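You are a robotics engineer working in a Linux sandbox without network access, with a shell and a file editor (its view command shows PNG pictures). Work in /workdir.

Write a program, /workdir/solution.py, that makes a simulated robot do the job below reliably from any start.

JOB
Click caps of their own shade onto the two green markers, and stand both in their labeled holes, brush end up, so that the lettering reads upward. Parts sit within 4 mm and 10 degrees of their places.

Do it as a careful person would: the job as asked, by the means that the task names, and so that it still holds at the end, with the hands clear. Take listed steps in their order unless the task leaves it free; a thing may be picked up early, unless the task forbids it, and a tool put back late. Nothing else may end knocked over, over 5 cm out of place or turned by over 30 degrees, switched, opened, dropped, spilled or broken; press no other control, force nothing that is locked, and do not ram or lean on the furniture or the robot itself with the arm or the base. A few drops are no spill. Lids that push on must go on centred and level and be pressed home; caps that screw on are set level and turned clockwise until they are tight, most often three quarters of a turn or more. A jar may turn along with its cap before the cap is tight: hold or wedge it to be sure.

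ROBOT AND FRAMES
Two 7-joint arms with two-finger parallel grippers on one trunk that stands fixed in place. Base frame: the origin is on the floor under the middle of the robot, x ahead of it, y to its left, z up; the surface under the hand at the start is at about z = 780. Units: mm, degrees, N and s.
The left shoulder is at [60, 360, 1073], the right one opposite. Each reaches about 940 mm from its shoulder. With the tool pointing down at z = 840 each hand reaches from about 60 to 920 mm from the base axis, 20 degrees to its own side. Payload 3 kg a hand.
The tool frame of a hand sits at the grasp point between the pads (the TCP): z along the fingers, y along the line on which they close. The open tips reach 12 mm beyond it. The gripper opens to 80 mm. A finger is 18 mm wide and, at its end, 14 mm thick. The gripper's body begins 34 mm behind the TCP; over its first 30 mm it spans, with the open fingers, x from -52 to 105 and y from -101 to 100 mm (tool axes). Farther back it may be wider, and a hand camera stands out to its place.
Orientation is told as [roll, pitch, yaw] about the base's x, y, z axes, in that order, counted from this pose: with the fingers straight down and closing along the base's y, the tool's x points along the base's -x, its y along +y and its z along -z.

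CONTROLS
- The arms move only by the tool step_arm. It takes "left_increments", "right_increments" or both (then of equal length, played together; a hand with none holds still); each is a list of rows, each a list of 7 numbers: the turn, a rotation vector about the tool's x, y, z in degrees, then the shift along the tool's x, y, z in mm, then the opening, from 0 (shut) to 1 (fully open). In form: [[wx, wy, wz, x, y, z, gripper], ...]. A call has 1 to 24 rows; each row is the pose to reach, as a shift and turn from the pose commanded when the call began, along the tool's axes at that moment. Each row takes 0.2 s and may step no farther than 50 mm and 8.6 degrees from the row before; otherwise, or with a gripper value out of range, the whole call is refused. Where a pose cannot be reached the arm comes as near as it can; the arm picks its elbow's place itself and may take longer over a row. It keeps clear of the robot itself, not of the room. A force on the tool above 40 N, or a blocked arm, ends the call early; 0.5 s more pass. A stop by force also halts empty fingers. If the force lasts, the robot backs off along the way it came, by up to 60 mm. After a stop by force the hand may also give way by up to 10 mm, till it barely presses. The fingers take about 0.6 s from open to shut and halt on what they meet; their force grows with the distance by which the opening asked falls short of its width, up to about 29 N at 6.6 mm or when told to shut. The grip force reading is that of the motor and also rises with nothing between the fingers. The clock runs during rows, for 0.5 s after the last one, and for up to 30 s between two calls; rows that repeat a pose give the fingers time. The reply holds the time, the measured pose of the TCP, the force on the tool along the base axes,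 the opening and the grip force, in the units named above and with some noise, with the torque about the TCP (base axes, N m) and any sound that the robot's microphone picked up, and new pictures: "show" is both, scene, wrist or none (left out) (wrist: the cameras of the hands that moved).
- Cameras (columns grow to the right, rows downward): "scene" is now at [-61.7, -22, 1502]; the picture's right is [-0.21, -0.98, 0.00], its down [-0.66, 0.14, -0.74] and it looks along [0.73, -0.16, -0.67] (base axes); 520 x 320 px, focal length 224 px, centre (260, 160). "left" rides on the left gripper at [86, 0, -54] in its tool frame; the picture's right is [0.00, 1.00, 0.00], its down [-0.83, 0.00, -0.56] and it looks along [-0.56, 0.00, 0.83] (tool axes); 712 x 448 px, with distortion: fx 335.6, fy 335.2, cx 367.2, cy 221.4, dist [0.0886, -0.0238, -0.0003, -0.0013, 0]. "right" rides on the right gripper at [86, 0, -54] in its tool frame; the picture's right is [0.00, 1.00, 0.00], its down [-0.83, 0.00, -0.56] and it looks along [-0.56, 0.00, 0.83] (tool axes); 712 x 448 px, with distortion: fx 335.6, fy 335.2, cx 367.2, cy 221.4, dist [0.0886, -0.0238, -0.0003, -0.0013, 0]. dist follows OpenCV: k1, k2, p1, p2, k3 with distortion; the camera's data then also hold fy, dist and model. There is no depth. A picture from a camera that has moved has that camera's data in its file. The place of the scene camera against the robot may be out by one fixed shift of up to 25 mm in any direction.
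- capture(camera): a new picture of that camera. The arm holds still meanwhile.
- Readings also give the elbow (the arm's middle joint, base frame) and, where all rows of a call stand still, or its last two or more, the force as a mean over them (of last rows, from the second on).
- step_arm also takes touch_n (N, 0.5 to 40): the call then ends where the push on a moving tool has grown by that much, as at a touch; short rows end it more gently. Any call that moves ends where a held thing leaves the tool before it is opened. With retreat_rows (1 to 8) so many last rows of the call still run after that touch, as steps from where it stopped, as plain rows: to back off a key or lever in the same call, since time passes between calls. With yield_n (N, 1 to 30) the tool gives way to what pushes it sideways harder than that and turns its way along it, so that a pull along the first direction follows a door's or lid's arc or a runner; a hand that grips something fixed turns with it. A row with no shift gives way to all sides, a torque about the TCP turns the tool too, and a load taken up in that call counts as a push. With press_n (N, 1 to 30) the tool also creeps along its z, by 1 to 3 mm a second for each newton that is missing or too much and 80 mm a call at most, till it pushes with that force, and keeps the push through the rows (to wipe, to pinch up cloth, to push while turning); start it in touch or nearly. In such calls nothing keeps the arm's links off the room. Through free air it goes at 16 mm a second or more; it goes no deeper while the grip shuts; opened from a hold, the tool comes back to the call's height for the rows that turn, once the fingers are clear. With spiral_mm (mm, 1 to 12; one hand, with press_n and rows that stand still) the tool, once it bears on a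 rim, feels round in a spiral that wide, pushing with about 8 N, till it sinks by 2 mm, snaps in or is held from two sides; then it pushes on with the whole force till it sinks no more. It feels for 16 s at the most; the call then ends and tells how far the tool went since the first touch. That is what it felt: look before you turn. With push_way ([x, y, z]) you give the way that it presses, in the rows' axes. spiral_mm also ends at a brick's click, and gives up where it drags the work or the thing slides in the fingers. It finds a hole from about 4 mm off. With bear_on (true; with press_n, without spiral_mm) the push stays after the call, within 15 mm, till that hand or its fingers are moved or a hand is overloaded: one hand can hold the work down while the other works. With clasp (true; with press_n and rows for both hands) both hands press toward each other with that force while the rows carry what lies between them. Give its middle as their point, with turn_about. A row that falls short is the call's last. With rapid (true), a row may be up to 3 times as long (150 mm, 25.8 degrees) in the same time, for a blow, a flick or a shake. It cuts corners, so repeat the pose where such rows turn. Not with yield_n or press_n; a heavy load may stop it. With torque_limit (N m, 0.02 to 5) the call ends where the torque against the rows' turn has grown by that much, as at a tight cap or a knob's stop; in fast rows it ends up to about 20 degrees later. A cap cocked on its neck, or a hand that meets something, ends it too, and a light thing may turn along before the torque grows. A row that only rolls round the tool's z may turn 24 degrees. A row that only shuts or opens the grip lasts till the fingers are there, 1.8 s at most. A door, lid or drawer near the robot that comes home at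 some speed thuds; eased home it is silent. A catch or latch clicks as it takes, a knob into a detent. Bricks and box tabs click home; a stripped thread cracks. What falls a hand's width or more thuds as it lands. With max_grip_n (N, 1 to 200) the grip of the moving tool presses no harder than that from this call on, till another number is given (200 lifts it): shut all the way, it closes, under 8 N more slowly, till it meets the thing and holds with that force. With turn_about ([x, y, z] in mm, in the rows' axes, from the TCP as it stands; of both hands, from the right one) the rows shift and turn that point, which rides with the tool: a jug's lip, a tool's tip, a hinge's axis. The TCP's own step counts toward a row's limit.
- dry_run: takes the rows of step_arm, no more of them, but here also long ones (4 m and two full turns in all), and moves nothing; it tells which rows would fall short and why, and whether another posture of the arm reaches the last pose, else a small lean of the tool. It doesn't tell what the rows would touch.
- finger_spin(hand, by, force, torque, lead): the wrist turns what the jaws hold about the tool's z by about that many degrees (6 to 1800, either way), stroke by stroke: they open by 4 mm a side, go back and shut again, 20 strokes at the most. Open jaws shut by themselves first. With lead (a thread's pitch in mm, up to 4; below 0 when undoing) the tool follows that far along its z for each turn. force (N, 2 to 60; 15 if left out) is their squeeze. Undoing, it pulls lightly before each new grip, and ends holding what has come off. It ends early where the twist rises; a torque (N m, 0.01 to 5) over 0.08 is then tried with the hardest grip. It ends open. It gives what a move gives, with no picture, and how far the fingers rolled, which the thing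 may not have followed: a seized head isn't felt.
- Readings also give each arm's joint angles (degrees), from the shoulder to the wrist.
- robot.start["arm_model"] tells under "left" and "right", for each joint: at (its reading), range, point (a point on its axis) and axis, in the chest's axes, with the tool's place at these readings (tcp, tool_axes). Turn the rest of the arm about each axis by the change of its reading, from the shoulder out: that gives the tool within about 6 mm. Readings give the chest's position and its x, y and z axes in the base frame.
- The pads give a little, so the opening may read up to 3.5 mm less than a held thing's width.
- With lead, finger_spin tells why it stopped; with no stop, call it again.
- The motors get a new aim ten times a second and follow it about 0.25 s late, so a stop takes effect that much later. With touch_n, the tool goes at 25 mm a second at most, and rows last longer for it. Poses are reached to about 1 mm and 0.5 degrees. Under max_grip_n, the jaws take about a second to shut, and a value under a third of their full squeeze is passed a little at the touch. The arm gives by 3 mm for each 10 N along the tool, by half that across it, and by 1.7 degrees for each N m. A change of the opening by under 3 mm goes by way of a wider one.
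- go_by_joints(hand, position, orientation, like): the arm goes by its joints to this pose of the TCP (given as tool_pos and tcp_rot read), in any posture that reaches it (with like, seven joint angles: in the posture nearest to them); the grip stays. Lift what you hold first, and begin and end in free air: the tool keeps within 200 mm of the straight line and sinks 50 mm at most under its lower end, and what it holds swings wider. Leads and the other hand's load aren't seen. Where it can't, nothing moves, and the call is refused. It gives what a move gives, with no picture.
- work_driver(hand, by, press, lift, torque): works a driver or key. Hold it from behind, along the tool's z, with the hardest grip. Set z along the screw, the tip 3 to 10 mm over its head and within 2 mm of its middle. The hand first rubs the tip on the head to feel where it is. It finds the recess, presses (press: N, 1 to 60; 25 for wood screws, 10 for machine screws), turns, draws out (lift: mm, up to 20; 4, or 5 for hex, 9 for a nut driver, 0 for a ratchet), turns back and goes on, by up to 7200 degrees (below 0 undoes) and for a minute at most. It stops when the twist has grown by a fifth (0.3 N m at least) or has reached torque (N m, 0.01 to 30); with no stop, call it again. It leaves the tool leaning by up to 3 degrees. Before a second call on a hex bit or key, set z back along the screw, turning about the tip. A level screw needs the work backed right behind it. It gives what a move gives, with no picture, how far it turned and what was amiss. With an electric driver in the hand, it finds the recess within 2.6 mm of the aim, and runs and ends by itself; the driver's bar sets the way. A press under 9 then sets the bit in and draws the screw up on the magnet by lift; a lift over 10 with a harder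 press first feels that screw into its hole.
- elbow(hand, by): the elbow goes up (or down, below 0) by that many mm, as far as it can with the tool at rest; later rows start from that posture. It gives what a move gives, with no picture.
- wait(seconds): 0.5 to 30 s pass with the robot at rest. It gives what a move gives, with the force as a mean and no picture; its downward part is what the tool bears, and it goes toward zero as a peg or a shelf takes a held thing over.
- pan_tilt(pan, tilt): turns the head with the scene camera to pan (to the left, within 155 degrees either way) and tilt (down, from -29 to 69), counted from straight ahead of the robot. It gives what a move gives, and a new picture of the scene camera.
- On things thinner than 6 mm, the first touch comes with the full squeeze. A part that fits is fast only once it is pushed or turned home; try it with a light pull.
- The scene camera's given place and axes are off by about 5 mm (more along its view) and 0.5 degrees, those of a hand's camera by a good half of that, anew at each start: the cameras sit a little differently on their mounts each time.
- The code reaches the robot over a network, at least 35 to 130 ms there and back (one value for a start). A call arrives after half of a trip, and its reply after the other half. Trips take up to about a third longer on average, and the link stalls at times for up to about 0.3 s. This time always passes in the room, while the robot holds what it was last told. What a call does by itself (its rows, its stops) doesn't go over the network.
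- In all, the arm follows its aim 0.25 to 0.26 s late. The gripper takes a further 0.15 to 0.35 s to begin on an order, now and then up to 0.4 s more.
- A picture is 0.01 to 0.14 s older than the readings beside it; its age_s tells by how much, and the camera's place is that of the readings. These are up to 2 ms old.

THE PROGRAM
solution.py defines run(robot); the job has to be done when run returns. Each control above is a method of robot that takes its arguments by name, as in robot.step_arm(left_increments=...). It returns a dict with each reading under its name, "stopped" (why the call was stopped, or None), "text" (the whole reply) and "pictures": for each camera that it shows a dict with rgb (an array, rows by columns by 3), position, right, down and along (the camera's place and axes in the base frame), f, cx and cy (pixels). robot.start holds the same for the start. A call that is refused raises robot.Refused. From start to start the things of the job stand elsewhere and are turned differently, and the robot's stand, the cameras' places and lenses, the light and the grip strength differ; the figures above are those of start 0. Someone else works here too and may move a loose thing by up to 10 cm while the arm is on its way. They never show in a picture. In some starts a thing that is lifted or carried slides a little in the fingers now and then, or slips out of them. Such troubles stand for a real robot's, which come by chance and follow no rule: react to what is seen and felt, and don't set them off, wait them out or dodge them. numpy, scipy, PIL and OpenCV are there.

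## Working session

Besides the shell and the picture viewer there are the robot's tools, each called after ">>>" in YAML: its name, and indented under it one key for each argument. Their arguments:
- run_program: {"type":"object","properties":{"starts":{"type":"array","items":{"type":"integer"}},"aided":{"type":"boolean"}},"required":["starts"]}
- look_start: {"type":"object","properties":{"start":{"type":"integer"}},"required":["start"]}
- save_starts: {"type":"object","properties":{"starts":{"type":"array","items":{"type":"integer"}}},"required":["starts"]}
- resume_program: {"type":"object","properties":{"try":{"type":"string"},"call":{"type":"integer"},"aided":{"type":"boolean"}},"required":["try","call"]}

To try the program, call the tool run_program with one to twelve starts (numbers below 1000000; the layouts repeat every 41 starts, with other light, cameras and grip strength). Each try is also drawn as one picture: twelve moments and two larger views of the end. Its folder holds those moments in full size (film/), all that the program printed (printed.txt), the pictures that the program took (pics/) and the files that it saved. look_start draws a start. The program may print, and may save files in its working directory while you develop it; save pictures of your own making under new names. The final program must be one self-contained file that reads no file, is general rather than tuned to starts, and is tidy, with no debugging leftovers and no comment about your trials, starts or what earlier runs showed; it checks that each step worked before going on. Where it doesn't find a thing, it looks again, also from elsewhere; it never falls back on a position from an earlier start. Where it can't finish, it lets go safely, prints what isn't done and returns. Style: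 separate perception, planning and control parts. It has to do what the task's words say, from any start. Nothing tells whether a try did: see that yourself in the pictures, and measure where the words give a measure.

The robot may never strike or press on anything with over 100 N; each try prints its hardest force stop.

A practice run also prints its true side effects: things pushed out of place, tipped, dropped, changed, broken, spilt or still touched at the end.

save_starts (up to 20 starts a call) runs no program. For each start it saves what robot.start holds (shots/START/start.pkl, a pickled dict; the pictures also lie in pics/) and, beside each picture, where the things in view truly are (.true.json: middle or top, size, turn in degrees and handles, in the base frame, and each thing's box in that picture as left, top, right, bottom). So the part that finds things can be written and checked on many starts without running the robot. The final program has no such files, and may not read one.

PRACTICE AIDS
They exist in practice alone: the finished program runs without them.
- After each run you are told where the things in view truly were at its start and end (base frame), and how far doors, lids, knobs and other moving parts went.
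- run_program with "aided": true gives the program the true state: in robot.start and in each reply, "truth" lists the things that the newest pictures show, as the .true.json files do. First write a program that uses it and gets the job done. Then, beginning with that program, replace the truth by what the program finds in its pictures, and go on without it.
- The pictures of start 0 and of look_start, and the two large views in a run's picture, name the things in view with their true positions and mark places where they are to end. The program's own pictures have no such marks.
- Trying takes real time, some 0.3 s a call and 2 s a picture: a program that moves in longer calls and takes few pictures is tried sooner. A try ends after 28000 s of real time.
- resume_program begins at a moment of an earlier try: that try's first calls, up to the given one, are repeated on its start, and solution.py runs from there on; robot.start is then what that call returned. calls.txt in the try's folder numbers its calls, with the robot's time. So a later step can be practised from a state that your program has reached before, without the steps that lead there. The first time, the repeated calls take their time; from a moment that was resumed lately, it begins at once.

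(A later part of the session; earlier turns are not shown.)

```bash
cd /workdir && cat src/d2_job.py; for f in dev/*.py show.py; do echo "#### $f"; cat $f; done
```

```text
# ---------------------------------------------------------------- control: the job

MAX_SETBACKS = 25
SURVEY = [(620, 150), (620, -200), (800, 100), (780, -200), (450, 100), (450, -200),
          (640, 380), (640, -420), (700, 0), (540, 0), (820, 300), (350, 300), (350, -400)]
HANDOVER = 18.0  # what it costs to pass a marker from hand to hand by way of the table
SURE = 0.5  # evidence enough for which way round a part lies


class Job:
    """Takes one step at a time, each chosen from the state of the table and the hands."""

    def __init__(self, robot):
        self.world = World()
        self.body = Body(robot, self.world)
        self.plan = Planner(robot.start, self.body, self.world)
        self.shunned = []  # grasps that met something or caught nothing
        self.misses = 0  # tries in a row at clicking a cap on
        self.surveys = 0

    # ---- the course of the job

    def run(self):
        for view in [self.body.calibrate(hand) for hand in HANDS]:
            self.world.absorb(view)
        for _ in range(MAX_SETBACKS):
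            try:
                while self.undone():
                    self.survey()
                    self.step()
                break
            except Setback as setback:
                print("Setback:", setback)
        self.finish()

    def undone(self):
        return [shade for shade in SHADES if not any(marker.stood for marker in self.world.of("marker", shade))]

    @property
    def stander(self):
        return "left" if self.world.stand.position[1] > 0 else "right"

    def holder(self, part):
        return next((hand for hand in HANDS if self.body.load[hand] is part), None)

    def step(self):
        markers = [marker for marker in self.world.of("marker") if not marker.stood]
        marker = min(markers, key=lambda m: (not m.open_ends, m.grip is None, len(m.open_ends), self.nearness(m)))
        for hand, load in self.body.load.items():
            needed = load is marker or load and load.kind == "cap" and marker.open_ends and load.shade == marker.shade
            if load and not needed:
                return self.lay_down(hand)
        if marker.open_ends:
            return self.work_on_caps(marker)
        hand = self.holder(marker)
        if hand is None:
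            self.inspect_stand(self.stander)
            self.pick(self.stander, marker, to_stand=True)
        elif hand == self.stander and marker.grip[0, 0] < 0 and marker.grip[0, 3] > 12:
            self.stand_up(hand)
        else:
            self.lay_down(hand)

    def nearness(self, marker):
        """The hole far from the standing hand is filled first, so that it needn't reach past a marker."""
        return SIDE[self.stander] * self.world.hole(marker.shade)[1, 3]

    def work_on_caps(self, marker):
        """Gets the marker into one hand and a cap of its shade into the other, then joins them."""
        holder = self.holder(marker)
        if holder and self.body.load[OTHER[holder]]:
            return self.click(holder)
        caps = self.world.of("cap", marker.shade)
        caps = [cap for cap in caps if cap.grip is not None] or caps
        handy = not holder and np.linalg.norm(marker.position - self.world.front - [0, -130, 0]) < 150
        direct = {hand: self.ease(hand, marker) for hand in HANDS}
        detour = np.inf if handy else HANDOVER
        cost, hand, k = min((min(direct[hand], detour) + self.ease(OTHER[hand], cap), hand, k)
                            for hand in HANDS for k, cap in enumerate(caps))
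        if not np.isfinite(cost):
            raise Setback(f"a {marker.shade} green cap or its marker is out of reach")
        if direct[hand] > detour:
            return self.bring_near(marker)
        return self.pick(OTHER[hand], caps[k]) if holder else self.pick(hand, marker)

    def ease(self, hand, part):
        """What it costs to have a part in a hand."""
        if self.holder(part):
            return 0 if self.holder(part) == hand else np.inf
        plan = self.plan.grasp(hand, part, shunned=self.shunned)
        return plan.cost if plan else np.inf

    def bring_near(self, part):
        """Moves a part to where both hands reach it."""
        hand = min(HANDS, key=lambda h: self.ease(h, part))
        if self.body.load[hand] is None:
            self.pick(hand, part)
        self.lay_down(hand)

    def finish(self):
        """Lets go of whatever is still held, takes the hands away and tells what isn't done."""
        for hand in HANDS:
            for action in (self.lay_down, self.lay_down, self.rest):
                try:
                    if self.body.load[hand] or action == self.rest:
                        action(hand)
                except Setback as setback:
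                    print("Setback:", setback)
        for shade in self.undone():
            print(f"Not done: the {shade} green marker does not stand capped in its hole.")

    # ---- getting about

    def travel(self, plan):
        """Takes a hand up, and over to the first pose of a plan."""
        hand, arm = plan.hand, self.plan.arms[plan.hand]
        if max(gap(self.body.tool(hand), plan.path[0])) < 5:
            return
        self.body.move(hand, self.plan.raised(hand, self.body.tool(hand)), within=8)
        for stop in self.plan.route(hand, plan.joints):
            now = self.body.joints(hand)
            for joints in np.linspace(now, stop, 2 + int(np.abs(stop - now).max() / 130))[1:]:
                T = arm.forward(joints[None])[0][0]
                if not self.body.swing(hand, T, joints):
                    self.body.move(hand, T, within=8)

    def rest(self, hand):
        self.travel(self.plan.rest(hand))

    def look_at(self, hand, target, distance, slant, azimuth, **options):
        """A view of a target, or None if the hand can't get there. The other hand makes way."""
        plan = self.plan.viewpoint(hand, target, distance, slant, azimuth, **options)
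        if plan:
            self.rest(OTHER[hand])
            self.travel(plan)
            self.body.move(hand, plan.path[1], within=8)
            return self.body.look(hand)

    # ---- looking

    def survey(self):
        """Looks over the table, first where things went missing, until all that is needed is found."""
        if not self.world.missing():
            return
        self.surveys += 1
        for spot in [hint[:2] for hint in self.world.hints[:-3:-1]] + SURVEY:
            free = [hand for hand in HANDS if not self.body.load[hand]]
            for hand in sorted(HANDS, key=lambda h: -SIDE[h] * spot[1] - 250 * (h in free)):
                slant = 15 if self.surveys % 2 else 28
                view = self.look_at(hand, (*spot, TABLE_Z), 270, slant, 60 * (self.surveys % 3 - 1),
                                    rolls=(150, 180, 210))
                if view:
                    self.world.absorb(view)
                    break
            if not self.world.missing():
                self.world.hints.clear()
                return
        raise Setback("can't find " + ", ".join(self.world.missing()))

    def inspect(self, hand, part):
        """Looks closely at a resting part till its pose and which way round it lies are sure."""
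        across = heading(part.position) if part.upright else heading(part.pose[:3, 1])
        across += 180 * (np.cos(np.radians(across - heading(part.position - [0, 360 * SIDE[hand], 0]))) < 0)
        distance = 150 if part.kind == "cap" else 180
        seen, first = False, 40 if part.upright else 18
        for slant, turned in ((first, 0), (25, 180), (45, 0), (35, 90), (35, -90), (50, 180)):
            view = self.look_at(hand, part.position, distance, slant, across + turned)
            if view and part in self.world.absorb(view):
                seen = True
                part.lean += (read_grooves if part.kind == "cap" else read_lettering)(part, view)
                if part.lean < 0:
                    part.flip()
                if part.lean > SURE:
                    return
            if part not in self.world.parts:
                raise Setback(f"the {part.kind} is no longer where it was")
        self.world.forget(part)
        raise Setback(f"can't {'read' if seen else 'see'} the {part.kind}")

    def inspect_stand(self, hand):
        stand = self.world.stand
        for slant, azimuth in ((10, 0), (25, 60), (25, -60)):
            view = self.look_at(hand, stand.position, 230, slant, azimuth)
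            if view and stand in self.world.absorb(view):
                return
        if stand in self.world.parts:
            self.world.forget(stand)
        raise Setback("the stand is no longer where it was")

    # ---- picking up and laying down

    def pick(self, hand, part, to_stand=False):
        """Picks up a resting part, unless a close look shows that it isn't what was expected."""
        body, expected = self.body, (part.shade, len(part.capped))
        self.inspect(hand, part)
        if (part.shade, len(part.capped)) != expected:
            raise Setback(f"from near, the {part.kind} looks different")
        plan = self.plan.grasp(hand, part, to_stand, self.shunned)
        if plan is None:
            if not to_stand:
                raise Setback(f"the {hand} hand can't reach the {part.kind}")
            return self.bring_near(part)
        self.travel(plan)
        body.opening[hand] = plan.choice
        body.move(hand, plan.path[1])
        was = part.pose
        fit_resting(part, body.look(hand), (5, 3, 2, 1, 0.8))
        if part.score < 0.2 or gap(was, part.pose)[0] > 8:
            part.pose, part.sharpness = was, 0.0
            raise Setback(f"the {part.kind} has moved")
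        T = part.pose @ inverse(was) @ plan.path[2]
        body.move(hand, shift(z=28) @ T, within=0.8)
        self.lower(hand, T, 0 if part.upright else 5)
        body.open(hand, 0)
        if not HELD_WIDTHS[0] < body.width(hand) < HELD_WIDTHS[1]:
            self.shunned.append((T, plan.choice))
            body.open(hand, plan.choice)
            raise Setback(f"the fingers missed the {part.kind}")
        part.grip, body.load[hand] = squared(inverse(T) @ part.pose), part
        body.move(hand, plan.path[1], within=8)

    def lower(self, hand, T, beyond):
        """Lowers a hand toward a pose, and up to some mm beyond, till it touches; then eases off.

        Returns how far above the pose it touched, or None.
        """
        body = self.body
        if body.slide(hand, shift(z=6) @ T, 2.5, touch_n=3) or body.slide(hand, shift(z=-beyond) @ T, 0.8, touch_n=3):
            height = body.tool(hand)[2, 3] - T[2, 3]
            body.slide(hand, shift(z=1.2) @ body.tool(hand))
            return height

    def lay_down(self, hand):
        """Lays a load on bare table before the stand."""
        body, part = self.body, self.body.load[hand]
        middle = self.world.front + [0, -90, 0]
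        view = self.look_at(hand, middle + [0, 110 * SIDE[hand], 0], 300, 15, 0, rolls=(150, 180, 210))
        plan = view and self.plan.laying(hand, clutter_map(view, middle), self.stander)
        if not plan:
            raise Setback("no bare place in reach")
        self.travel(plan)
        T = plan.path[1]
        body.move(hand, shift(z=30) @ T)
        if self.lower(hand, T, 8) is None:
            raise Setback("the table was not felt where it should be")
        body.unload(hand)
        part.pose, part.sharpness = plan.choice.pose, 0.0
        body.open(hand, 26)
        body.move(hand, shift(z=HOVER) @ T, within=8)

    # ---- clicking a cap on

    def click(self, holder):
        body, capper = self.body, OTHER[holder]
        marker, cap = body.load[holder], body.load[capper]
        plans = self.plan.meeting(holder)
        if plans is None or self.misses >= 3:
            self.misses = 0
            cap.lean = 0.0
            self.lay_down(capper)
            self.lay_down(holder)
            raise Setback("the cap and the marker need a new grip")
        self.misses += 1
        still, moving = plans
        if max(gap(body.tool(holder), still.path[0])) > 5:
            self.rest(capper)
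        self.travel(still)
        body.move(holder, still.path[0])
        self.travel(moving)
        self.measure_loads(capper, moving.path[1:3])
        home = marker.pose @ moving.choice @ inverse(cap.grip)
        axis = (home @ cap.grip)[:3, 0]
        body.move(capper, shift(*-READY * axis) @ home, within=0.6)
        if not self.push_home(capper, home, axis):
            body.move(capper, shift(*-READY * axis) @ home)
            body.move(capper, moving.path[0])
            raise Setback("the cap did not click on")
        self.world.parts.remove(body.unload(capper))
        marker.capped.add(still.choice)
        self.misses = 0
        body.open(capper, 26)
        body.move(capper, body.tool(capper) @ shift(z=-70), within=8)
        self.rest(capper)

    def measure_loads(self, capper, shows):
        """Finds how the marker and the cap sit in the fingers, from both cameras at each of some poses."""
        body = self.body
        views = {hand: [] for hand in HANDS}
        for T in shows:
            body.move(capper, T)
            for camera in HANDS:
                view = body.view(camera, body.call("capture", camera=camera)["pictures"][camera])
                for hand in HANDS:
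                    if camera != hand or hand == capper and T is shows[0]:
                        own = view.without(body.load[OTHER[hand]].pieces)
                        own.camera = inverse(body.tool(hand)) @ view.camera
                        views[hand].append(own)
        for hand, part in body.load.items():
            grip, score = fit_held(part, views[hand])
            if score > 0.25:
                part.grip, part.pose = grip, body.tool(hand) @ grip

    def push_home(self, hand, home, axis):
        """Pushes the cap along its axis; returns whether it has clicked on and holds."""
        body = self.body
        clicked = False
        for depth, step, limit in ((-5, 2.5, 3), (2, 0.5, 8), (8, 0.5, 8)):
            stopped = body.slide(hand, shift(*depth * axis) @ home, step, touch_n=limit)
            clicked |= "snap" in body.state["text"]
            if stopped or clicked:
                break
        return clicked

    # ---- standing a marker in its hole

    def stand_up(self, hand):
        body, watcher, marker = self.body, OTHER[hand], self.body.load[hand]
        plan = self.plan.standing(hand)
        if plan is None:
            self.lay_down(hand)
            raise Setback("the hole is out of reach with this grip")
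        self.rest(watcher)
        self.travel(plan)
        body.move(hand, plan.path[1])
        watching = self.plan.watching(watcher)
        if watching is None:
            raise Setback("no place to watch from")
        self.travel(watching)
        body.move(watcher, watching.path[1], within=8)
        view = body.look(watcher, but=marker)
        view = view.without([piece for part in self.world.parts if part.stood for piece in part.pieces])
< truncated lines 333-518 >
...ht',p+[0,0,80],R,grip=0.45); g.go('right',p+[0,0,15],R); g.snap('right','pre'); g.go('right',p,R,touch_n=4); short(g,'right')
    g.hold('right',0,5); short(g,'right'); g.snap('right','held0')
    g.go('right',p+[0,0,100],R); short(g,'right');g.snap('right','held1')
    m=T['light green brush tip cap']; d=dirv(m['yaw']-90); p=C('light green brush tip cap')-6*d; p[2]=793.5
    R=fr(d,[0,0,-1])
    g.go('left',p+[0,0,80],R,grip=0.45); g.go('left',p+[0,0,15],R); g.snap('left','pre'); g.go('left',p-[0,0,5],R,touch_n=4); short(g,'left')
    print(g.st['text'])
    g.go('left',p,R); short(g,'left')
    g.hold('left',0,5); short(g,'left'); g.snap('left','held0')
    g.go('left',p+[0,0,100],R); short(g,'left');g.snap('left','held1')
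    g.go('left',[550,200,1050],R0); g.go('right',[550,-200,1000],R0)
    RA=fr([0,0,1],[0,1,0]); RB=fr([0,0,-1],[0,-1,0])
    print(robot.go_by_joints(hand='right',position=[550,-100,950],orientation=list(R2rpy(RA)),like=[-17,35,39,120,95,62,30])['text'])
    g.take(robot.go_by_joints(hand='left',position=[550,100,1060],orientation=list(R2rpy(RB)),like=[20,25,-3,120,106,82,-147])); print(g.st['text'])
    g.snap('left','far');g.snap('right','far');g.snap('scene','far')
    g.go('right',[550,-6,950],RA); g.go('left',[550,6,1060],RB); g.go('right',[550,-6,950],RA); g.go('left',[550,6,1060],RB); short(g,'left'); short(g,'right')
    g.snap('left','near');g.snap('right','near');g.snap('scene','near')
    print(robot.dry_run(left_increments=g.rows('left',[550,6,1010],RB,v=5))['text'])
#### dev/e3.py
def run(robot):
    g=Rig(robot); T=g.truth()
    C=lambda n:np.array(T[n]['centre'])
    m=T['light green marker']; d=dirv(m['yaw']+90); p=C('light green marker')-14*d; p[2]=797.5
    R=fr(d,[0,0,-1])
    g.go('right',p+[0,0,80],R,grip=0.45); exact(g,'right',p+[0,0,15],R); g.go('right',p,R,touch_n=4)
    g.hold('right',0,5); short(g,'right')
    g.go('right',p+[0,0,200],R); short(g,'right')
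    m=T['light green brush tip cap']; d=dirv(m['yaw']-90); p=C('light green brush tip cap')-6*d; p[2]=793.5
    R=fr(d,[0,0,-1])
    g.hold('left',0.45,1)
    jgo(g,'left',p+[0,0,200],R); exact(g,'left',p+[0,0,15],R); g.snap('left','pre'); g.go('left',p-[0,0,5],R,touch_n=4); short(g,'left')
    print(g.st['text'])
    g.go('left',p,R); short(g,'left')
    g.hold('left',0,5); short(g,'left'); g.snap('left','held0')
    g.go('left',p+[0,0,200],R); short(g,'left');g.snap('left','held1')
    g.go('left',[550,200,1050]); g.go('right',[550,-200,1000])
    RA=fr([0,0,1],[0,1,0]); RB=fr([0,0,-1],[0,-1,0])
    jgo(g,'right',[550,-100,950],RA); jgo(g,'left',[550,100,1060],RB)
    exact(g,'right',np.array([550,-7,950]),RA); exact(g,'left',np.array([550,7,1055]),RB); short(g,'left'); short(g,'right')
    g.snap('left','near');g.snap('right','near')
#### dev/e4.py
def run(robot):
    g=Rig(robot)
    p,R=g.pose('left')
    for k in range(24):
        rep=g.take(robot.step_arm(left_increments=[[0,0,0,2.0,0,0,0]]*3)); short(g,'left',k); print('     R',rep['right_contact_force'],rep['right_tool_pos'])
        if k in(8,16,23): g.snap('left'); g.snap('right')
        if rep['stopped']: break
    for k in range(3):
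        rep=g.take(robot.step_arm(left_increments=[[0,0,0,-3.0,0,0,0]]*3)); short(g,'left',k); print('     R',rep['right_contact_force'],rep['right_tool_pos'])
#### dev/e5.py
def run(robot):
    g=Rig(robot)
    p0,R=g.pose('left'); mouth=np.array([550,0,1032.5])
    for off,ang in [((0,1.5),0),((0,2.5),0),((0,3.5),0),((2.5,0),0),((3.5,0),0),((0,0),(3,0,0)),((0,0),(6,0,0)),((0,0),(0,0,5)),((0,0),(0,0,10)),((0,5),0),((0,7),0)]:
        Q=rv(ang) if ang else np.eye(3)
        p=mouth+Q@(p0-mouth)+[*off,0]
        exact(g,'left',p,Q@R)
        print('--',off,ang)
        out=[]
        for k in range(5):
            d=(Q@R).T@[0,0,-7.0]
            rep=g.take(robot.step_arm(left_increments=[[0,0,0,*map(float,d*f),0] for f in (.5,1,1)],touch_n=12))
            out.append((round(1055-rep['left_tool_pos'][2],1),rep['left_contact_force'],'STOP' if rep['stopped'] else ''))
            if rep['stopped']: break
        print(out)
        g.go('left',p,Q@R,v=15)
        rep=g.take(robot.capture(camera='scene')); T=g.truth()
        print([(T[n]['centre'],T[n]['tilt']) for n in('light green marker','light green brush tip cap') if n in T])
#### dev/e6.py
def run(robot):
    g=Rig(robot); T=g.truth()
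    st=np.array(T['wooden marker stand']['centre'])
    for h,sg in(('left',1),('right',-1)):
        tg=np.array([st[0]+30,st[1]-20 if sg>0 else st[1]-370,780])
        for k,(roll,pitch,yaw,d,grip) in enumerate([(0,0,0,260,1),(0,25,0,240,1),(0,-15,0,300,.7),(25,10,0,260,.7),(-25,10,0,260,.4),(0,10,50*sg,260,.4),(0,10,-45*sg,250,.2),(0,10,-90*sg,260,.2),(15,0,-120*sg,260,0),(0,20,-40*sg,200,0),(0,0,0,330,1)]):
            R=rpy2R([roll,pitch,yaw]); p=tg-d*(R@unit([-0.56,0,0.83]))-R@CAM
            g.go(h,p,R,grip=grip); g.hold(h,grip,3); g.snap(h,'cal')
        g.go(h,[450,300*sg,1050],R0)
    jgo(g,'right',[500,-150,1050],fr([-1,0,0],[0,1,0])); 
    jgo(g,'left',[480,150,1020],R0); g.snap('right','side')
#### dev/ed.py
def sub(f,a,b):
    f='src/'+[x for x in __import__('os').listdir('src') if x.startswith(f)][0]
    s=open(f).read(); assert s.count(a)==1,(f,a,s.count(a)); open(f,'w').write(s.replace(a,b))
def cut(f,a,b,new):
    f='src/'+[x for x in __import__('os').listdir('src') if x.startswith(f)][0]
    s=open(f).read(); assert s.count(a)==1,(f,a,s.count(a)); i=s.index(a); j=s.index(b,i) if b else len(s); open(f,'w').write(s[:i]+new+s[j:])
#### dev/hook.py


# ---- dev hooks
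import pickle, time, traceback
_log = open("log.txt", "w"); _n = [0]; _t0 = time.time(); _job = [None]
np.set_printoptions(precision=1, suppress=True, linewidth=200)
def L(*a):
    print(f"[{_job[0].body.state['clock']:.0f}s #{_n[0]}]", *a, file=_log); _log.flush()
def D(p):
    if not isinstance(p, Part): return p if isinstance(p, (str, bool, int, float)) else type(p).__name__
    s = f"<{p.shade} {p.kind} {p.position} h{heading(p.pose[:3,0]):.0f} up{p.pose[2,0]:.2f} c{sorted(p.capped)} s{p.score:.2f} l{p.lean:.2f}"
    if p.grip is not None: s += f" grip{p.grip[:3,3]} a{np.degrees(np.arctan2(p.grip[2,0],p.grip[0,0])):.1f} b{np.degrees(p.grip[1,0]):.1f}"
    return s + ">"
def _wrap(cls, name, after=None):
    f = getattr(cls, name)
    def g(self, *a, **k):
        if after is None: L(name, *[D(x) for x in a])
        try: r = f(self, *a, **k)
        except Setback as e:
            if not getattr(e, "logged", 0): e.logged = 1; L("!! SETBACK in", name, e)
            raise
        if after: after(self, r, *a, **k)
        return r
    setattr(cls, name, g)
for _m in "pick lay_down click stand_up inspect_stand bring_near finish".split(): _wrap(Job, _m)
_wrap(Job, "survey", lambda *a: 0); _wrap(Job, "step", lambda *a: 0)
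_wrap(Job, "inspect", lambda s, r, h, p: L("  inspected", D(p)))
_wrap(Job, "pick", lambda s, r, h, p, **k: L("  picked", D(p), s.body.width(h)))
_wrap(Job, "measure_loads", lambda s, r, *a: L("  measured", *[D(p) for p in s.body.load.values()]))
_wrap(World, "absorb", lambda s, r, v: L("  absorb", v.tag, *[D(p) for p in r], "missing", s.missing()))
MAX_SETBACKS = 8
_call = Body.call
def call(self, control, **k):
    _n[0] += 1
    try: r = _call(self, control, **k)
    except self.robot.Refused as e:
        _n[0] -= 0; L("   refused", control, e); raise
    finally:
        st = self.state
        extra = [l for l in st["text"].split("\n") if not l.startswith(("clock", "left_", "right_", "chest", "head ", "pictures", "stopped", "taken", "left joints", "right joints"))]
        h = k.get("hand") or k.get("camera") or ("left" if "left_increments" in k else "right")
        if st["stopped"] or extra or "touch_n" in k: L("    ", control, h, st[h + "_tool_pos"], "F", st[h + "_contact_force"], "w", st[h + "_grip_width"], st["stopped"], extra)
    if control == "go_by_joints":
        d = np.abs(self.joints(h) - k["like"]).max()
        if d > 20: L("     posture differs", h, self.joints(h), np.array(k["like"]))
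    return r
Body.call = call
_view = Body.view
def view(self, hand, picture):
    v = _view(self, hand, picture)
    import inspect as _i
    who = [f.function for f in _i.stack()[1:5] if f.function not in ("g", "look", "look_at", "<listcomp>")][0]
    v.tag = f"v{_n[0]:03d}_{hand}_{who}"
    pic = {k: x for k, x in picture.items() if k != "rgb"}; pic["png"] = cv2.imencode(".png", np.asarray(picture["rgb"], np.uint8))[1]
    pickle.dump(dict(pic=pic, camera=v.camera, gain=self.gain[hand], tools={h: self.tool(h) for h in HANDS}, widths={h: self.width(h) for h in HANDS},
                     truth=self.state.get("truth"), parts=[dict(vars(p), holder=_job[0].holder(p)) for p in self.world.parts]), open(v.tag + ".pkl", "wb"))
    return v
Body.view = view
_fh = fit_held
def fit_held(part, views):
    g, s = _fh(part, views); q = copy.copy(part); q.grip = g; q.score = s; L("   fit_held", D(part), "->", D(q)); return g, s
def run(robot):
    _job[0] = Job(robot)
    try: _job[0].run()
    except Exception: L(traceback.format_exc()); raise
    finally: L("END real", round(time.time() - _t0), "cpu", round(time.process_time()), "undone", _job[0].undone())
#### dev/kin.py
import numpy as np
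from scipy.spatial.transform import Rotation as Rot
def _rot(a,t):
    K=np.array([[0,-a[2],a[1]],[a[2],0,-a[0]],[-a[1],a[0],0]])
    return np.eye(3)+np.sin(t)*K+(1-np.cos(t))*K@K
class Kin:
    def __init__(s,st,h):
        m=st['arm_model'][h]; C=np.array(st['chest axes']).T; o=np.array(st['chest position'])
        s.q0=np.array(m['at']); s.lim=np.array(m['range']); s.pt=np.array(m['point'])@C.T+o; s.ax=np.array(m['axis'])@C.T
        s.ax/=np.linalg.norm(s.ax,axis=1)[:,None]
        s.p=C@np.array(m['tcp'])+o; s.R=C@np.array(m['tool_axes']).T
    def fk(s,q):
        R=np.eye(3); t=np.zeros(3); A=[];P=[]
        for a,p,d in zip(s.ax,s.pt,np.radians(np.array(q)-s.q0)):
            A.append(R@a);P.append(R@p+t)
            Q=_rot(a,d); t=t+R@(p-Q@p); R=R@Q
        return R@s.p+t,R@s.R,np.array(A),np.array(P)
    def ik(s,p,R,q,it=60):
        q=np.array(q,float); mid=s.lim.mean(1); half=(s.lim[:,1]-s.lim[:,0])/2
        for i in range(it):
            a,B,A,P=s.fk(q)
            e=np.r_[(p-a)/300,Rot.from_matrix(R@B.T).as_rotvec()]
            J=np.vstack([np.cross(A,a-P).T/300,A.T])
            Ji=J.T@np.linalg.inv(J@J.T+1e-3*np.eye(6))
            u=(q-mid)/half
            d=Ji@e+(np.eye(7)-Ji@J)@(-0.3*u**3)*(i<it-10)
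            d*=min(1,0.4/(np.abs(d).max()+1e-9))
            q=np.clip(q+np.degrees(d),s.lim[:,0]+1,s.lim[:,1]-1)
        a,B,A,P=s.fk(q)
        err=np.linalg.norm(p-a)+5*np.degrees(Rot.from_matrix(R@B.T).magnitude())
        return q,err,np.minimum(q-s.lim[:,0],s.lim[:,1]-q).min(),P[3]
#### dev/load.py
import pickle,json,time,glob,sys
exec(''.join(open(f).read() for f in sorted(glob.glob('src/*.py'))+['dev/viz.py']))
np.set_printoptions(precision=1,suppress=True,linewidth=200)
cal=pickle.load(open('cal.pkl','rb'))
def truth(s):
    T={}
    for c in ['scene','left','right']:
        for t in json.load(open(f'shots/{s}/pics/000_{c}.true.json'))['things']: T[t['name']]=t
    return T
def startview(s,h):
    st=pickle.load(open(f'shots/{s}/start.pkl','rb'))
    T=tool_pose(st[h+'_tool_pos'],st[h+'_tcp_rot']); M,g=cal[s,h]
    return View(st['pictures'][h],T@M,g).without(finger_corners(T,st[h+'_grip_width']))
def true_parts(T):
    P=[]
    for n,t in T.items():
        sh=n.split()[0]
        if n.endswith('green marker'): P.append(Part('marker',shift(*t['centre'])@turn(z=t['yaw']+90)@shift(-15),{-1} if sh=='dark' else set(),shade=sh))
        elif n.endswith('tip cap') and n!='dark green fine tip cap':
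            P.append(Part('cap',shift(*t['centre'])@(turn(z=t['yaw']-90) if t['tilt']>45 else turn(z=t['yaw'])@turn(y=90)),shade=sh))
        elif n=='wooden marker stand': P.append(Part('stand',shift(*t['centre'])@shift(z=23)@turn(z=t['yaw']+180),shade='dark'))
    return P
def loadview(f):
    d=pickle.load(open(f,'rb')); pic=dict(d['pic'],rgb=cv2.imdecode(d['pic']['png'],1))
    v=View(pic,d['camera'],d['gain']).without([p for h in HANDS for p in finger_corners(d['tools'][h],d['widths'][h])])
    d['P']=[]
    for p in d['parts']:
        q=dict(p); h=q.pop('holder'); q=Part(**{k:x for k,x in q.items() if k in Part.__dataclass_fields__}); q.holder=h; d['P'].append(q)
    return v,d
#### dev/util.py
import warnings; warnings.filterwarnings('ignore')
def fr(x,z): x=unit(x);z=unit(z); return np.c_[x,np.cross(z,x),z]
def dirv(a): a=np.radians(a); return np.array([np.cos(a),np.sin(a),0])
def short(g,h,tag=''):
    s=g.st; extra=[l for l in s['text'].split('\n') if not l.startswith(('clock','left','right','chest','head'))]
    print(tag,h,s['clock'],s[h+'_tool_pos'],s[h+'_tcp_rot'],'F',s[h+'_contact_force'],'T',s[h+'_torque'],'w',s[h+'_grip_width'],s[h+'_grasp_force'],s['stopped'],extra)
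def jgo(g,h,p,R):
    k=Kin(g.r.start,h); best=None
    for q7 in(-170,-90,0,80):
        q,e,m,el=k.ik(np.array(p,float),R,[10,20,5,120,0,60,q7])
        sc=e-min(m,30)*.1+abs(q[2])*.02
        if best is None or sc<best[0]: best=(sc,q,e)
    print('jgo',h,np.round(best[1]),best[2])
    g.take(g.r.go_by_joints(hand=h,position=list(map(float,p)),orientation=list(map(float,R2rpy(R))),like=list(map(float,best[1]))))
def exact(g,h,p,R,**kw):
    g.go(h,p,R,**kw)
    for i in range(2):
        a,B=g.pose(h)
        if np.linalg.norm(a-p)>0.4 or np.degrees(Rot.from_matrix(B.T@R).magnitude())>0.3: g.go(h,p,R)
#### dev/viz.py
def draw(view,items,k=2,box=None):
    im=cv2.resize(np.clip(view.rgb,0,255).astype(np.uint8),None,fx=k,fy=k,interpolation=cv2.INTER_CUBIC)
    allp=[]
    for shape,T in items:
        _,px,n,col=outline(shape,T,view); allp+=list(px)
        for u,m,c in zip(px,n,col):
            a=np.round((u+.5)*k-.5).astype(int); cv2.line(im,tuple(a),tuple(np.round(a+m*3).astype(int)),(255,0,0) if c=='green' else (255,255,0),1)
    if box and allp:
        c=(np.min(allp,0)+np.max(allp,0))/2*k; im=cv2.getRectSubPix(im,box,tuple(map(float,c)))
    return im
def save(f,im): cv2.imwrite(f,np.ascontiguousarray(im[...,::-1]))
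def tile(ims,cols):
    h=max(i.shape[0] for i in ims); w=max(i.shape[1] for i in ims); M=np.zeros((-(-len(ims)//cols)*h,cols*w,3),np.uint8)
    for k,i in enumerate(ims): r,c=divmod(k,cols); M[r*h:r*h+i.shape[0],c*w:c*w+i.shape[1]]=i
    return M
def label(im,t): cv2.putText(im,t,(3,14),0,.45,(0,0,0),3); cv2.putText(im,t,(3,14),0,.45,(255,255,255),1); return im
#### show.py
# show.py out.png k cols files...  : views with the detections drawn
exec(open('dev/load.py').read())
ims=[]
for f in sys.argv[4:]:
    v,d=loadview(f); P=find_markers(v)+find_caps(v)+find_stand(v)
    for p in P: print(f[-30:],p.kind,p.shade,p.position,sorted(p.capped),round(p.score,2))
    ims.append(label(draw(v,[(p.shape,p.pose) for p in P],k=float(sys.argv[2])),f[-40:]))
save(sys.argv[1],tile(ims,int(sys.argv[3])))
```

```bash
cd /workdir && sed -n 325,380p src/d2_job.py; cat dev/collect.py; ls runs; ls runs/012_start2; cat runs/012_start2/log.txt | cut -c1-260
```

```text
        body.move(hand, plan.path[1])
        watching = self.plan.watching(watcher)
        if watching is None:
            raise Setback("no place to watch from")
        self.travel(watching)
        body.move(watcher, watching.path[1], within=8)
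        view = body.look(watcher, but=marker)
        view = view.without([piece for part in self.world.parts if part.stood for piece in part.pieces])
        self.check_stand(view.without(marker.pieces), hand)
        view.camera = inverse(body.tool(hand)) @ view.camera
        grip, score = fit_held(marker, [view])
        if score > 0.25:
            marker.grip = grip
        T = plan.choice @ inverse(marker.grip)
        body.move(hand, shift(z=ABOVE_HOLE - 10) @ T, within=0.6)
        height = self.lower(hand, T, 10)
        if height is None or height > 10:
            body.move(hand, shift(z=ABOVE_HOLE) @ T)
            self.inspect_stand(watcher)
            raise Setback("the marker did not go down its hole")
        body.unload(hand)
        marker.stood = True
        body.open(hand, 24)
        body.move(hand, body.tool(hand) @ shift(z=-55))
        if fit_resting(copy.copy(marker), body.look(watcher)).score < 0.2:
            self.world.forget(marker)
            raise Setback("the marker does not stand in its hole")
        self.rest(watcher)
        self.rest(hand)

    def check_stand(self, view, hand):
        """Makes sure that the stand is still where it was measured."""
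        stand = self.world.stand
        seen = fit_resting(copy.copy(stand), view, (4, 2, 1, 0.8))
        if seen.score < 0.3 or gap(seen.pose, stand.pose)[0] > 4:
            stand.sharpness = 0.0
            self.inspect_stand(OTHER[hand])
            raise Setback("the stand has moved")


def squared(grip):
    """A part's pose in the tool frame once the closing pads have centred it and turned it flat."""
    x = grip[:3, 0] * [1, 0, 1]
    sides = [grip[:3, 1], grip[:3, 2], -grip[:3, 1], -grip[:3, 2]]
    k = int(np.argmax([side[1] for side in sides]))
    return frame(grip[:3, 3] * [1, 0, 1], x, np.cross(x, [0, 1, 0])) @ turn(x=-90 * k)


def run(robot):
    Job(robot).run()


def true_parts(T):
    P=[]
    for n,t in T.items():
        sh=n.split()[0]
        if n.endswith('green marker'): P.append(Part('marker',shift(*t['centre'])@turn(z=t['yaw']+90)@shift(-15),{-1} if sh=='dark' else set(),shade=sh))
        elif n.endswith('tip cap') and n!='dark green fine tip cap':
            P.append(Part('cap',shift(*t['centre'])@(turn(z=t['yaw']-90) if t['tilt']>45 else turn(z=t['yaw'])@turn(y=90)),shade=sh))
        elif n=='wooden marker stand': P.append(Part('stand',shift(*t['centre'])@shift(z=23)@turn(z=t['yaw']+180),shade='dark'))
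    return P
def run(robot):
    job=_job[0]=Job(robot); b=job.body; w=job.world; T={}
    def note():
        t=b.state['truth']; T.update({x['name']:x for x in (t['things'] if isinstance(t,dict) else t)}); w.parts=true_parts(T)
    for h in HANDS: b.calibrate(h)
    note(); w.front=w.stand.position*[1,1,0]+[-140,0,TABLE_Z]
    def survey():
        for spot in SURVEY[:4]:
            h='left' if spot[1]>0 else 'right'
            job.look_at(h,(*spot,TABLE_Z),270,15,0,rolls=(150,180,210)); note()
    survey()
    def inspect(h,part):
        across = heading(part.position) if part.upright else heading(part.pose[:3, 1])
        across += 180 * (np.cos(np.radians(across - heading(part.position - [0, 360 * SIDE[h], 0]))) < 0)
        for slant,turned in ((40 if part.upright else 18,0),(25,180)):
            job.look_at(h,part.position,150 if part.kind=='cap' else 180,slant,across+turned)
    def hover(h,part):
        pl=job.plan.grasp(h,part)
        if pl: job.travel(pl); b.opening[h]=pl.choice; b.move(h,pl.path[1]); b.look(h)
    for part in sorted(w.parts,key=lambda p:p.position[1]):
        if part.kind=='stand': continue
        h=min(HANDS,key=lambda h:job.ease(h,part))
        try: inspect(h,part); hover(h,part)
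        except Setback as e: L('setback',e)
    L('END',time.time()-_t0)
002_start1
004_start1
005_start1
006_start1
007_start1
008_start1
009_start3
009_start6
009_start7
010_start7
011_start1
012_start16
012_start2
012_start25
012_start31
012_start36
012_start7
calls.txt
film
film.png
log.txt
pics
printed.txt
solution.py
v000_left_calibrate.pkl
v000_right_calibrate.pkl
v003_left_survey.pkl
v006_right_survey.pkl
v009_left_survey.pkl
v012_right_survey.pkl
v015_right_inspect.pkl
v020_right_inspect.pkl
v024_right_hover.pkl
v028_right_inspect.pkl
v032_right_inspect.pkl
v036_right_hover.pkl
v040_right_inspect.pkl
v044_right_inspect.pkl
v048_right_hover.pkl
v053_right_inspect.pkl
v058_right_inspect.pkl
v062_right_hover.pkl
[93s #63]    refused go_by_joints it found no way there; nothing moved
[97s #64]      step_arm left [725.1, 159.9, 948.5] F [0.3, -0.2, -0.7] w 80.1 None ['left hand out of reach, approached as far as the arm can: row 11 (row 11: the arm would meet the other arm; short by 11.0 mm and 1.0 degrees)']
[98s #65]      step_arm left [725.1, 160.2, 949.0] F [-0.9, -0.6, -0.7] w 80.1 None ['left hand out of reach, approached as far as the arm can: row 1 (row 1: the arm would meet the other arm; short by 26.0 mm and 1.0 degrees)']
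[99s #66]      step_arm left [725.3, 160.3, 949.1] F [-0.3, 0.3, -0.5] w 80.1 None ['left hand out of reach, approached as far as the arm can: row 1 (row 1: the arm would meet the other arm; short by 26.0 mm and 1.0 degrees)']
[100s #67]      step_arm left [725.3, 160.3, 949.0] F [0.0, 0.2, -0.2] w 80.1 None ['left hand out of reach, approached as far as the arm can: row 1 (row 1: the arm would meet the other arm; short by 26.0 mm and 1.0 degrees)']
[100s #67] setback the left hand fell short
[100s #67] END 86.82363939285278
```

```bash
cd /workdir && for s in 16 31 36; do echo == $s; cat runs/012_start$s/log.txt | cut -c1-300; ls runs/012_start$s | tr '\n' ' '; tail -12 runs/012_start$s/calls.txt | cut -c1-220; done
```

```text
== 16
[75s #51]    refused go_by_joints it found no way there; nothing moved
[79s #52]      step_arm left [638.3, 205.3, 953.5] F [0.1, 0.9, -0.3] w 80.3 stopped in row 11 (right hand): the force on the tool passed its limit at 40 N (the readings are from after the stop) (hand on the other arm); the commanded pose is now the measured one ['left hand out of reach, approached 
[79s #52] setback the left hand was stopped: stopped in row 11 (right hand): the force on the tool passed its limit at 40 N (the readings are from after the stop) (hand on the other arm); the commanded pose is now the measured one
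[82s #53]      step_arm right [585.9, 28.2, 921.3] F [-0.4, 0.4, -0.3] w 32.4 None ['stops so far: 1, the hardest at 40 N']
[84s #54]      go_by_joints right [602.3, -217.3, 957.1] F [-0.1, -0.8, 0.1] w 32.4 None ['stops so far: 1, the hardest at 40 N']
[87s #55]      go_by_joints right [519.2, -420.5, 1000.3] F [-0.1, -0.9, -0.4] w 32.4 None ['stops so far: 1, the hardest at 40 N']
[89s #56]      go_by_joints left [782.4, 151.3, 924.8] F [-0.8, 1.0, -0.1] w 80.3 None ['stops so far: 1, the hardest at 40 N']
[90s #57]      step_arm left [781.9, 152.3, 845.7] F [-0.1, -0.3, 0.4] w 80.3 None ['stops so far: 1, the hardest at 40 N']
[92s #59]      step_arm left [783.5, 153.4, 923.9] F [-0.2, -0.1, 0.6] w 80.3 None ['stops so far: 1, the hardest at 40 N']
[95s #60]      go_by_joints left [768.5, 124.8, 917.0] F [0.4, -1.0, -0.1] w 80.3 None ['stops so far: 1, the hardest at 40 N']
[97s #61]      go_by_joints left [758.5, 85.9, 923.5] F [0.3, -0.3, 0.3] w 80.3 None ['stops so far: 1, the hardest at 40 N']
[99s #62]      step_arm left [759.1, 86.5, 858.4] F [-0.4, 0.3, 0.5] w 80.3 None ['stops so far: 1, the hardest at 40 N']
[100s #64]      step_arm left [758.1, 86.7, 920.8] F [0.5, -0.4, 0.4] w 80.3 None ['stops so far: 1, the hardest at 40 N']
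[103s #65]      go_by_joints left [766.1, 106.7, 922.0] F [0.1, 0.4, -0.3] w 80.3 None ['stops so far: 1, the hardest at 40 N']
[105s #66]      step_arm left [767.1, 105.2, 870.0] F [-0.4, -0.3, 0.5] w 31.3 None ['stops so far: 1, the hardest at 40 N']
[105s #67] END 95.31182670593262
calls.txt film film.png log.txt pics printed.txt solution.py v000_left_calibrate.pkl v000_right_calibrate.pkl v003_left_survey.pkl v006_right_survey.pkl v009_left_survey.pkl v012_right_survey.pkl v015_right_inspect.pkl v019_right_inspect.pkl v023_right_hover.pkl v027_right_inspect.pkl v032_right_inspect.pkl v036_right_hover.pkl v041_right_inspect.pkl v046_right_inspect.pkl v050_right_hover.pkl v058_left_inspect.pkl v063_left_inspect.pkl v067_left_hover.pkl 55 89.0 s go_by_joints
56 90.4 s step_arm
57 90.4 s capture
58 92.1 s step_arm
59 94.8 s go_by_joints
60 97.3 s go_by_joints
61 98.7 s step_arm
62 98.7 s capture
63 100.4 s step_arm
64 103.2 s go_by_joints
65 104.9 s step_arm
66 105.0 s capture
== 31
[55s #37]    refused go_by_joints it found no way there; nothing moved
[60s #38]      step_arm left [732.9, 65.8, 941.2] F [-1.2, 2.1, 1.6] w 79.6 None ['left hand out of reach, approached as far as the arm can: row 14 (row 14: the arm would meet the other arm; short by 13.0 mm and 1.0 degrees)']
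[60s #39]      step_arm left [732.8, 66.1, 941.3] F [-0.6, 2.0, 1.0] w 79.6 None ['left hand out of reach, approached as far as the arm can: row 1 (row 1: the arm would meet the other arm; short by 24.0 mm and 2.0 degrees)']
[61s #40]      step_arm left [732.7, 66.1, 941.3] F [-1.4, 2.5, 0.3] w 79.6 None ['left hand out of reach, approached as far as the arm can: row 1 (row 1: the arm would meet the other arm; short by 25.0 mm and 2.0 degrees)']
[62s #41]      step_arm left [732.7, 66.1, 941.3] F [-1.4, 1.1, 1.6] w 79.6 None ['left hand out of reach, approached as far as the arm can: row 1 (row 1: the arm would meet the other arm; short by 24.0 mm and 2.0 degrees)']
[62s #41] setback the left hand fell short
[64s #42]      step_arm right [715.9, -62.7, 885.8] F [0.1, -0.5, 0.0] w 31.9 stopped in row 3 (right hand): the force on the tool passed its limit at 40 N (the readings are from after the stop); the commanded pose is now the measured one ['stops so far: 1, the hardest at 40 N']
[64s #42] setback the right hand was stopped: stopped in row 3 (right hand): the force on the tool passed its limit at 40 N (the readings are from after the stop); the commanded pose is now the measured one
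[64s #43]    refused go_by_joints it found no way there; nothing moved
[64s #43]      go_by_joints left [732.4, 65.9, 942.2] F [0.2, 0.3, 0.4] w 79.6 stopped in row 3 (right hand): the force on the tool passed its limit at 40 N (the readings are from after the stop); the commanded pose is now the measured one ['stops so far: 1, the hardest at 40 N']
[69s #44]      step_arm left [786.7, 59.9, 933.3] F [7.0, 6.2, 7.9] w 79.6 None ['stops so far: 1, the hardest at 40 N']
[70s #45]      step_arm left [784.0, 58.7, 930.8] F [12.2, 12.4, 11.1] w 79.6 None ['stops so far: 1, the hardest at 40 N']
[73s #46]      go_by_joints left [837.6, 63.6, 933.9] F [18.2, -11.8, 13.5] w 79.6 None ['stops so far: 1, the hardest at 40 N']
[75s #47]      step_arm left [837.2, 64.2, 911.8] F [0.8, -5.0, 7.6] w 48.6 stopped in row 3 (left hand): the force on the tool passed its limit at 49 N (the readings are from after the stop) (hand on the other arm); the commanded pose is now the measured one ['the left forearm leant on something, u
[75s #47] setback the left hand was stopped: stopped in row 3 (left hand): the force on the tool passed its limit at 49 N (the readings are from after the stop) (hand on the other arm); the commanded pose is now the measured one
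[75s #47] END 68.25980424880981
calls.txt film film.png log.txt pics printed.txt solution.py v000_left_calibrate.pkl v000_right_calibrate.pkl v003_left_survey.pkl v006_right_survey.pkl v009_left_survey.pkl v012_right_survey.pkl v015_right_inspect.pkl v020_right_inspect.pkl v024_right_hover.pkl v028_right_inspect.pkl v032_right_inspect.pkl v036_right_hover.pkl 34 53.4 s go_by_joints
35 54.7 s step_arm
36 54.8 s capture
37 59.5 s step_arm
38 60.4 s step_arm
39 61.2 s step_arm
40 62.0 s step_arm
41 64.3 s step_arm
42 69.4 s step_arm
43 70.4 s step_arm
44 73.3 s go_by_joints
45 74.7 s step_arm
== 36
[71s #51]    refused go_by_joints it found no way there; nothing moved
[76s #52]      step_arm left [695.2, 185.4, 953.3] F [-0.6, 1.1, -1.1] w 80.0 stopped in row 11 (right hand): the force on the tool passed its limit at 40 N (the readings are from after the stop) (hand on the other arm); the commanded pose is now the measured one ['left hand out of reach, approached
[76s #52] setback the left hand was stopped: stopped in row 11 (right hand): the force on the tool passed its limit at 40 N (the readings are from after the stop) (hand on the other arm); the commanded pose is now the measured one
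[78s #53]      step_arm right [641.8, 12.8, 905.2] F [-1.1, 0.2, 0.6] w 32.1 stopped in row 3 (left hand): the force on the tool passed its limit at 40 N (the readings are from after the stop); the commanded pose is now the measured one ['stops so far: 2, the hardest at 40 N']
[78s #53] setback the right hand was stopped: stopped in row 3 (left hand): the force on the tool passed its limit at 40 N (the readings are from after the stop); the commanded pose is now the measured one
[78s #53] END 74.93739485740662
calls.txt film film.png log.txt pics printed.txt solution.py v000_left_calibrate.pkl v000_right_calibrate.pkl v003_left_survey.pkl v006_right_survey.pkl v009_left_survey.pkl v012_right_survey.pkl v015_right_inspect.pkl v020_right_inspect.pkl v024_right_hover.pkl v028_right_inspect.pkl v032_right_inspect.pkl v036_right_hover.pkl v041_right_inspect.pkl v046_right_inspect.pkl v050_right_hover.pkl 41 58.8 s capture
42 60.6 s step_arm
43 63.6 s go_by_joints
44 66.4 s go_by_joints
45 67.6 s step_arm
46 67.7 s capture
47 69.0 s step_arm
48 70.3 s go_by_joints
49 71.4 s step_arm
50 71.5 s capture
51 76.2 s step_arm
52 78.5 s step_arm
```

View /workdir/runs/012_start16/film.png

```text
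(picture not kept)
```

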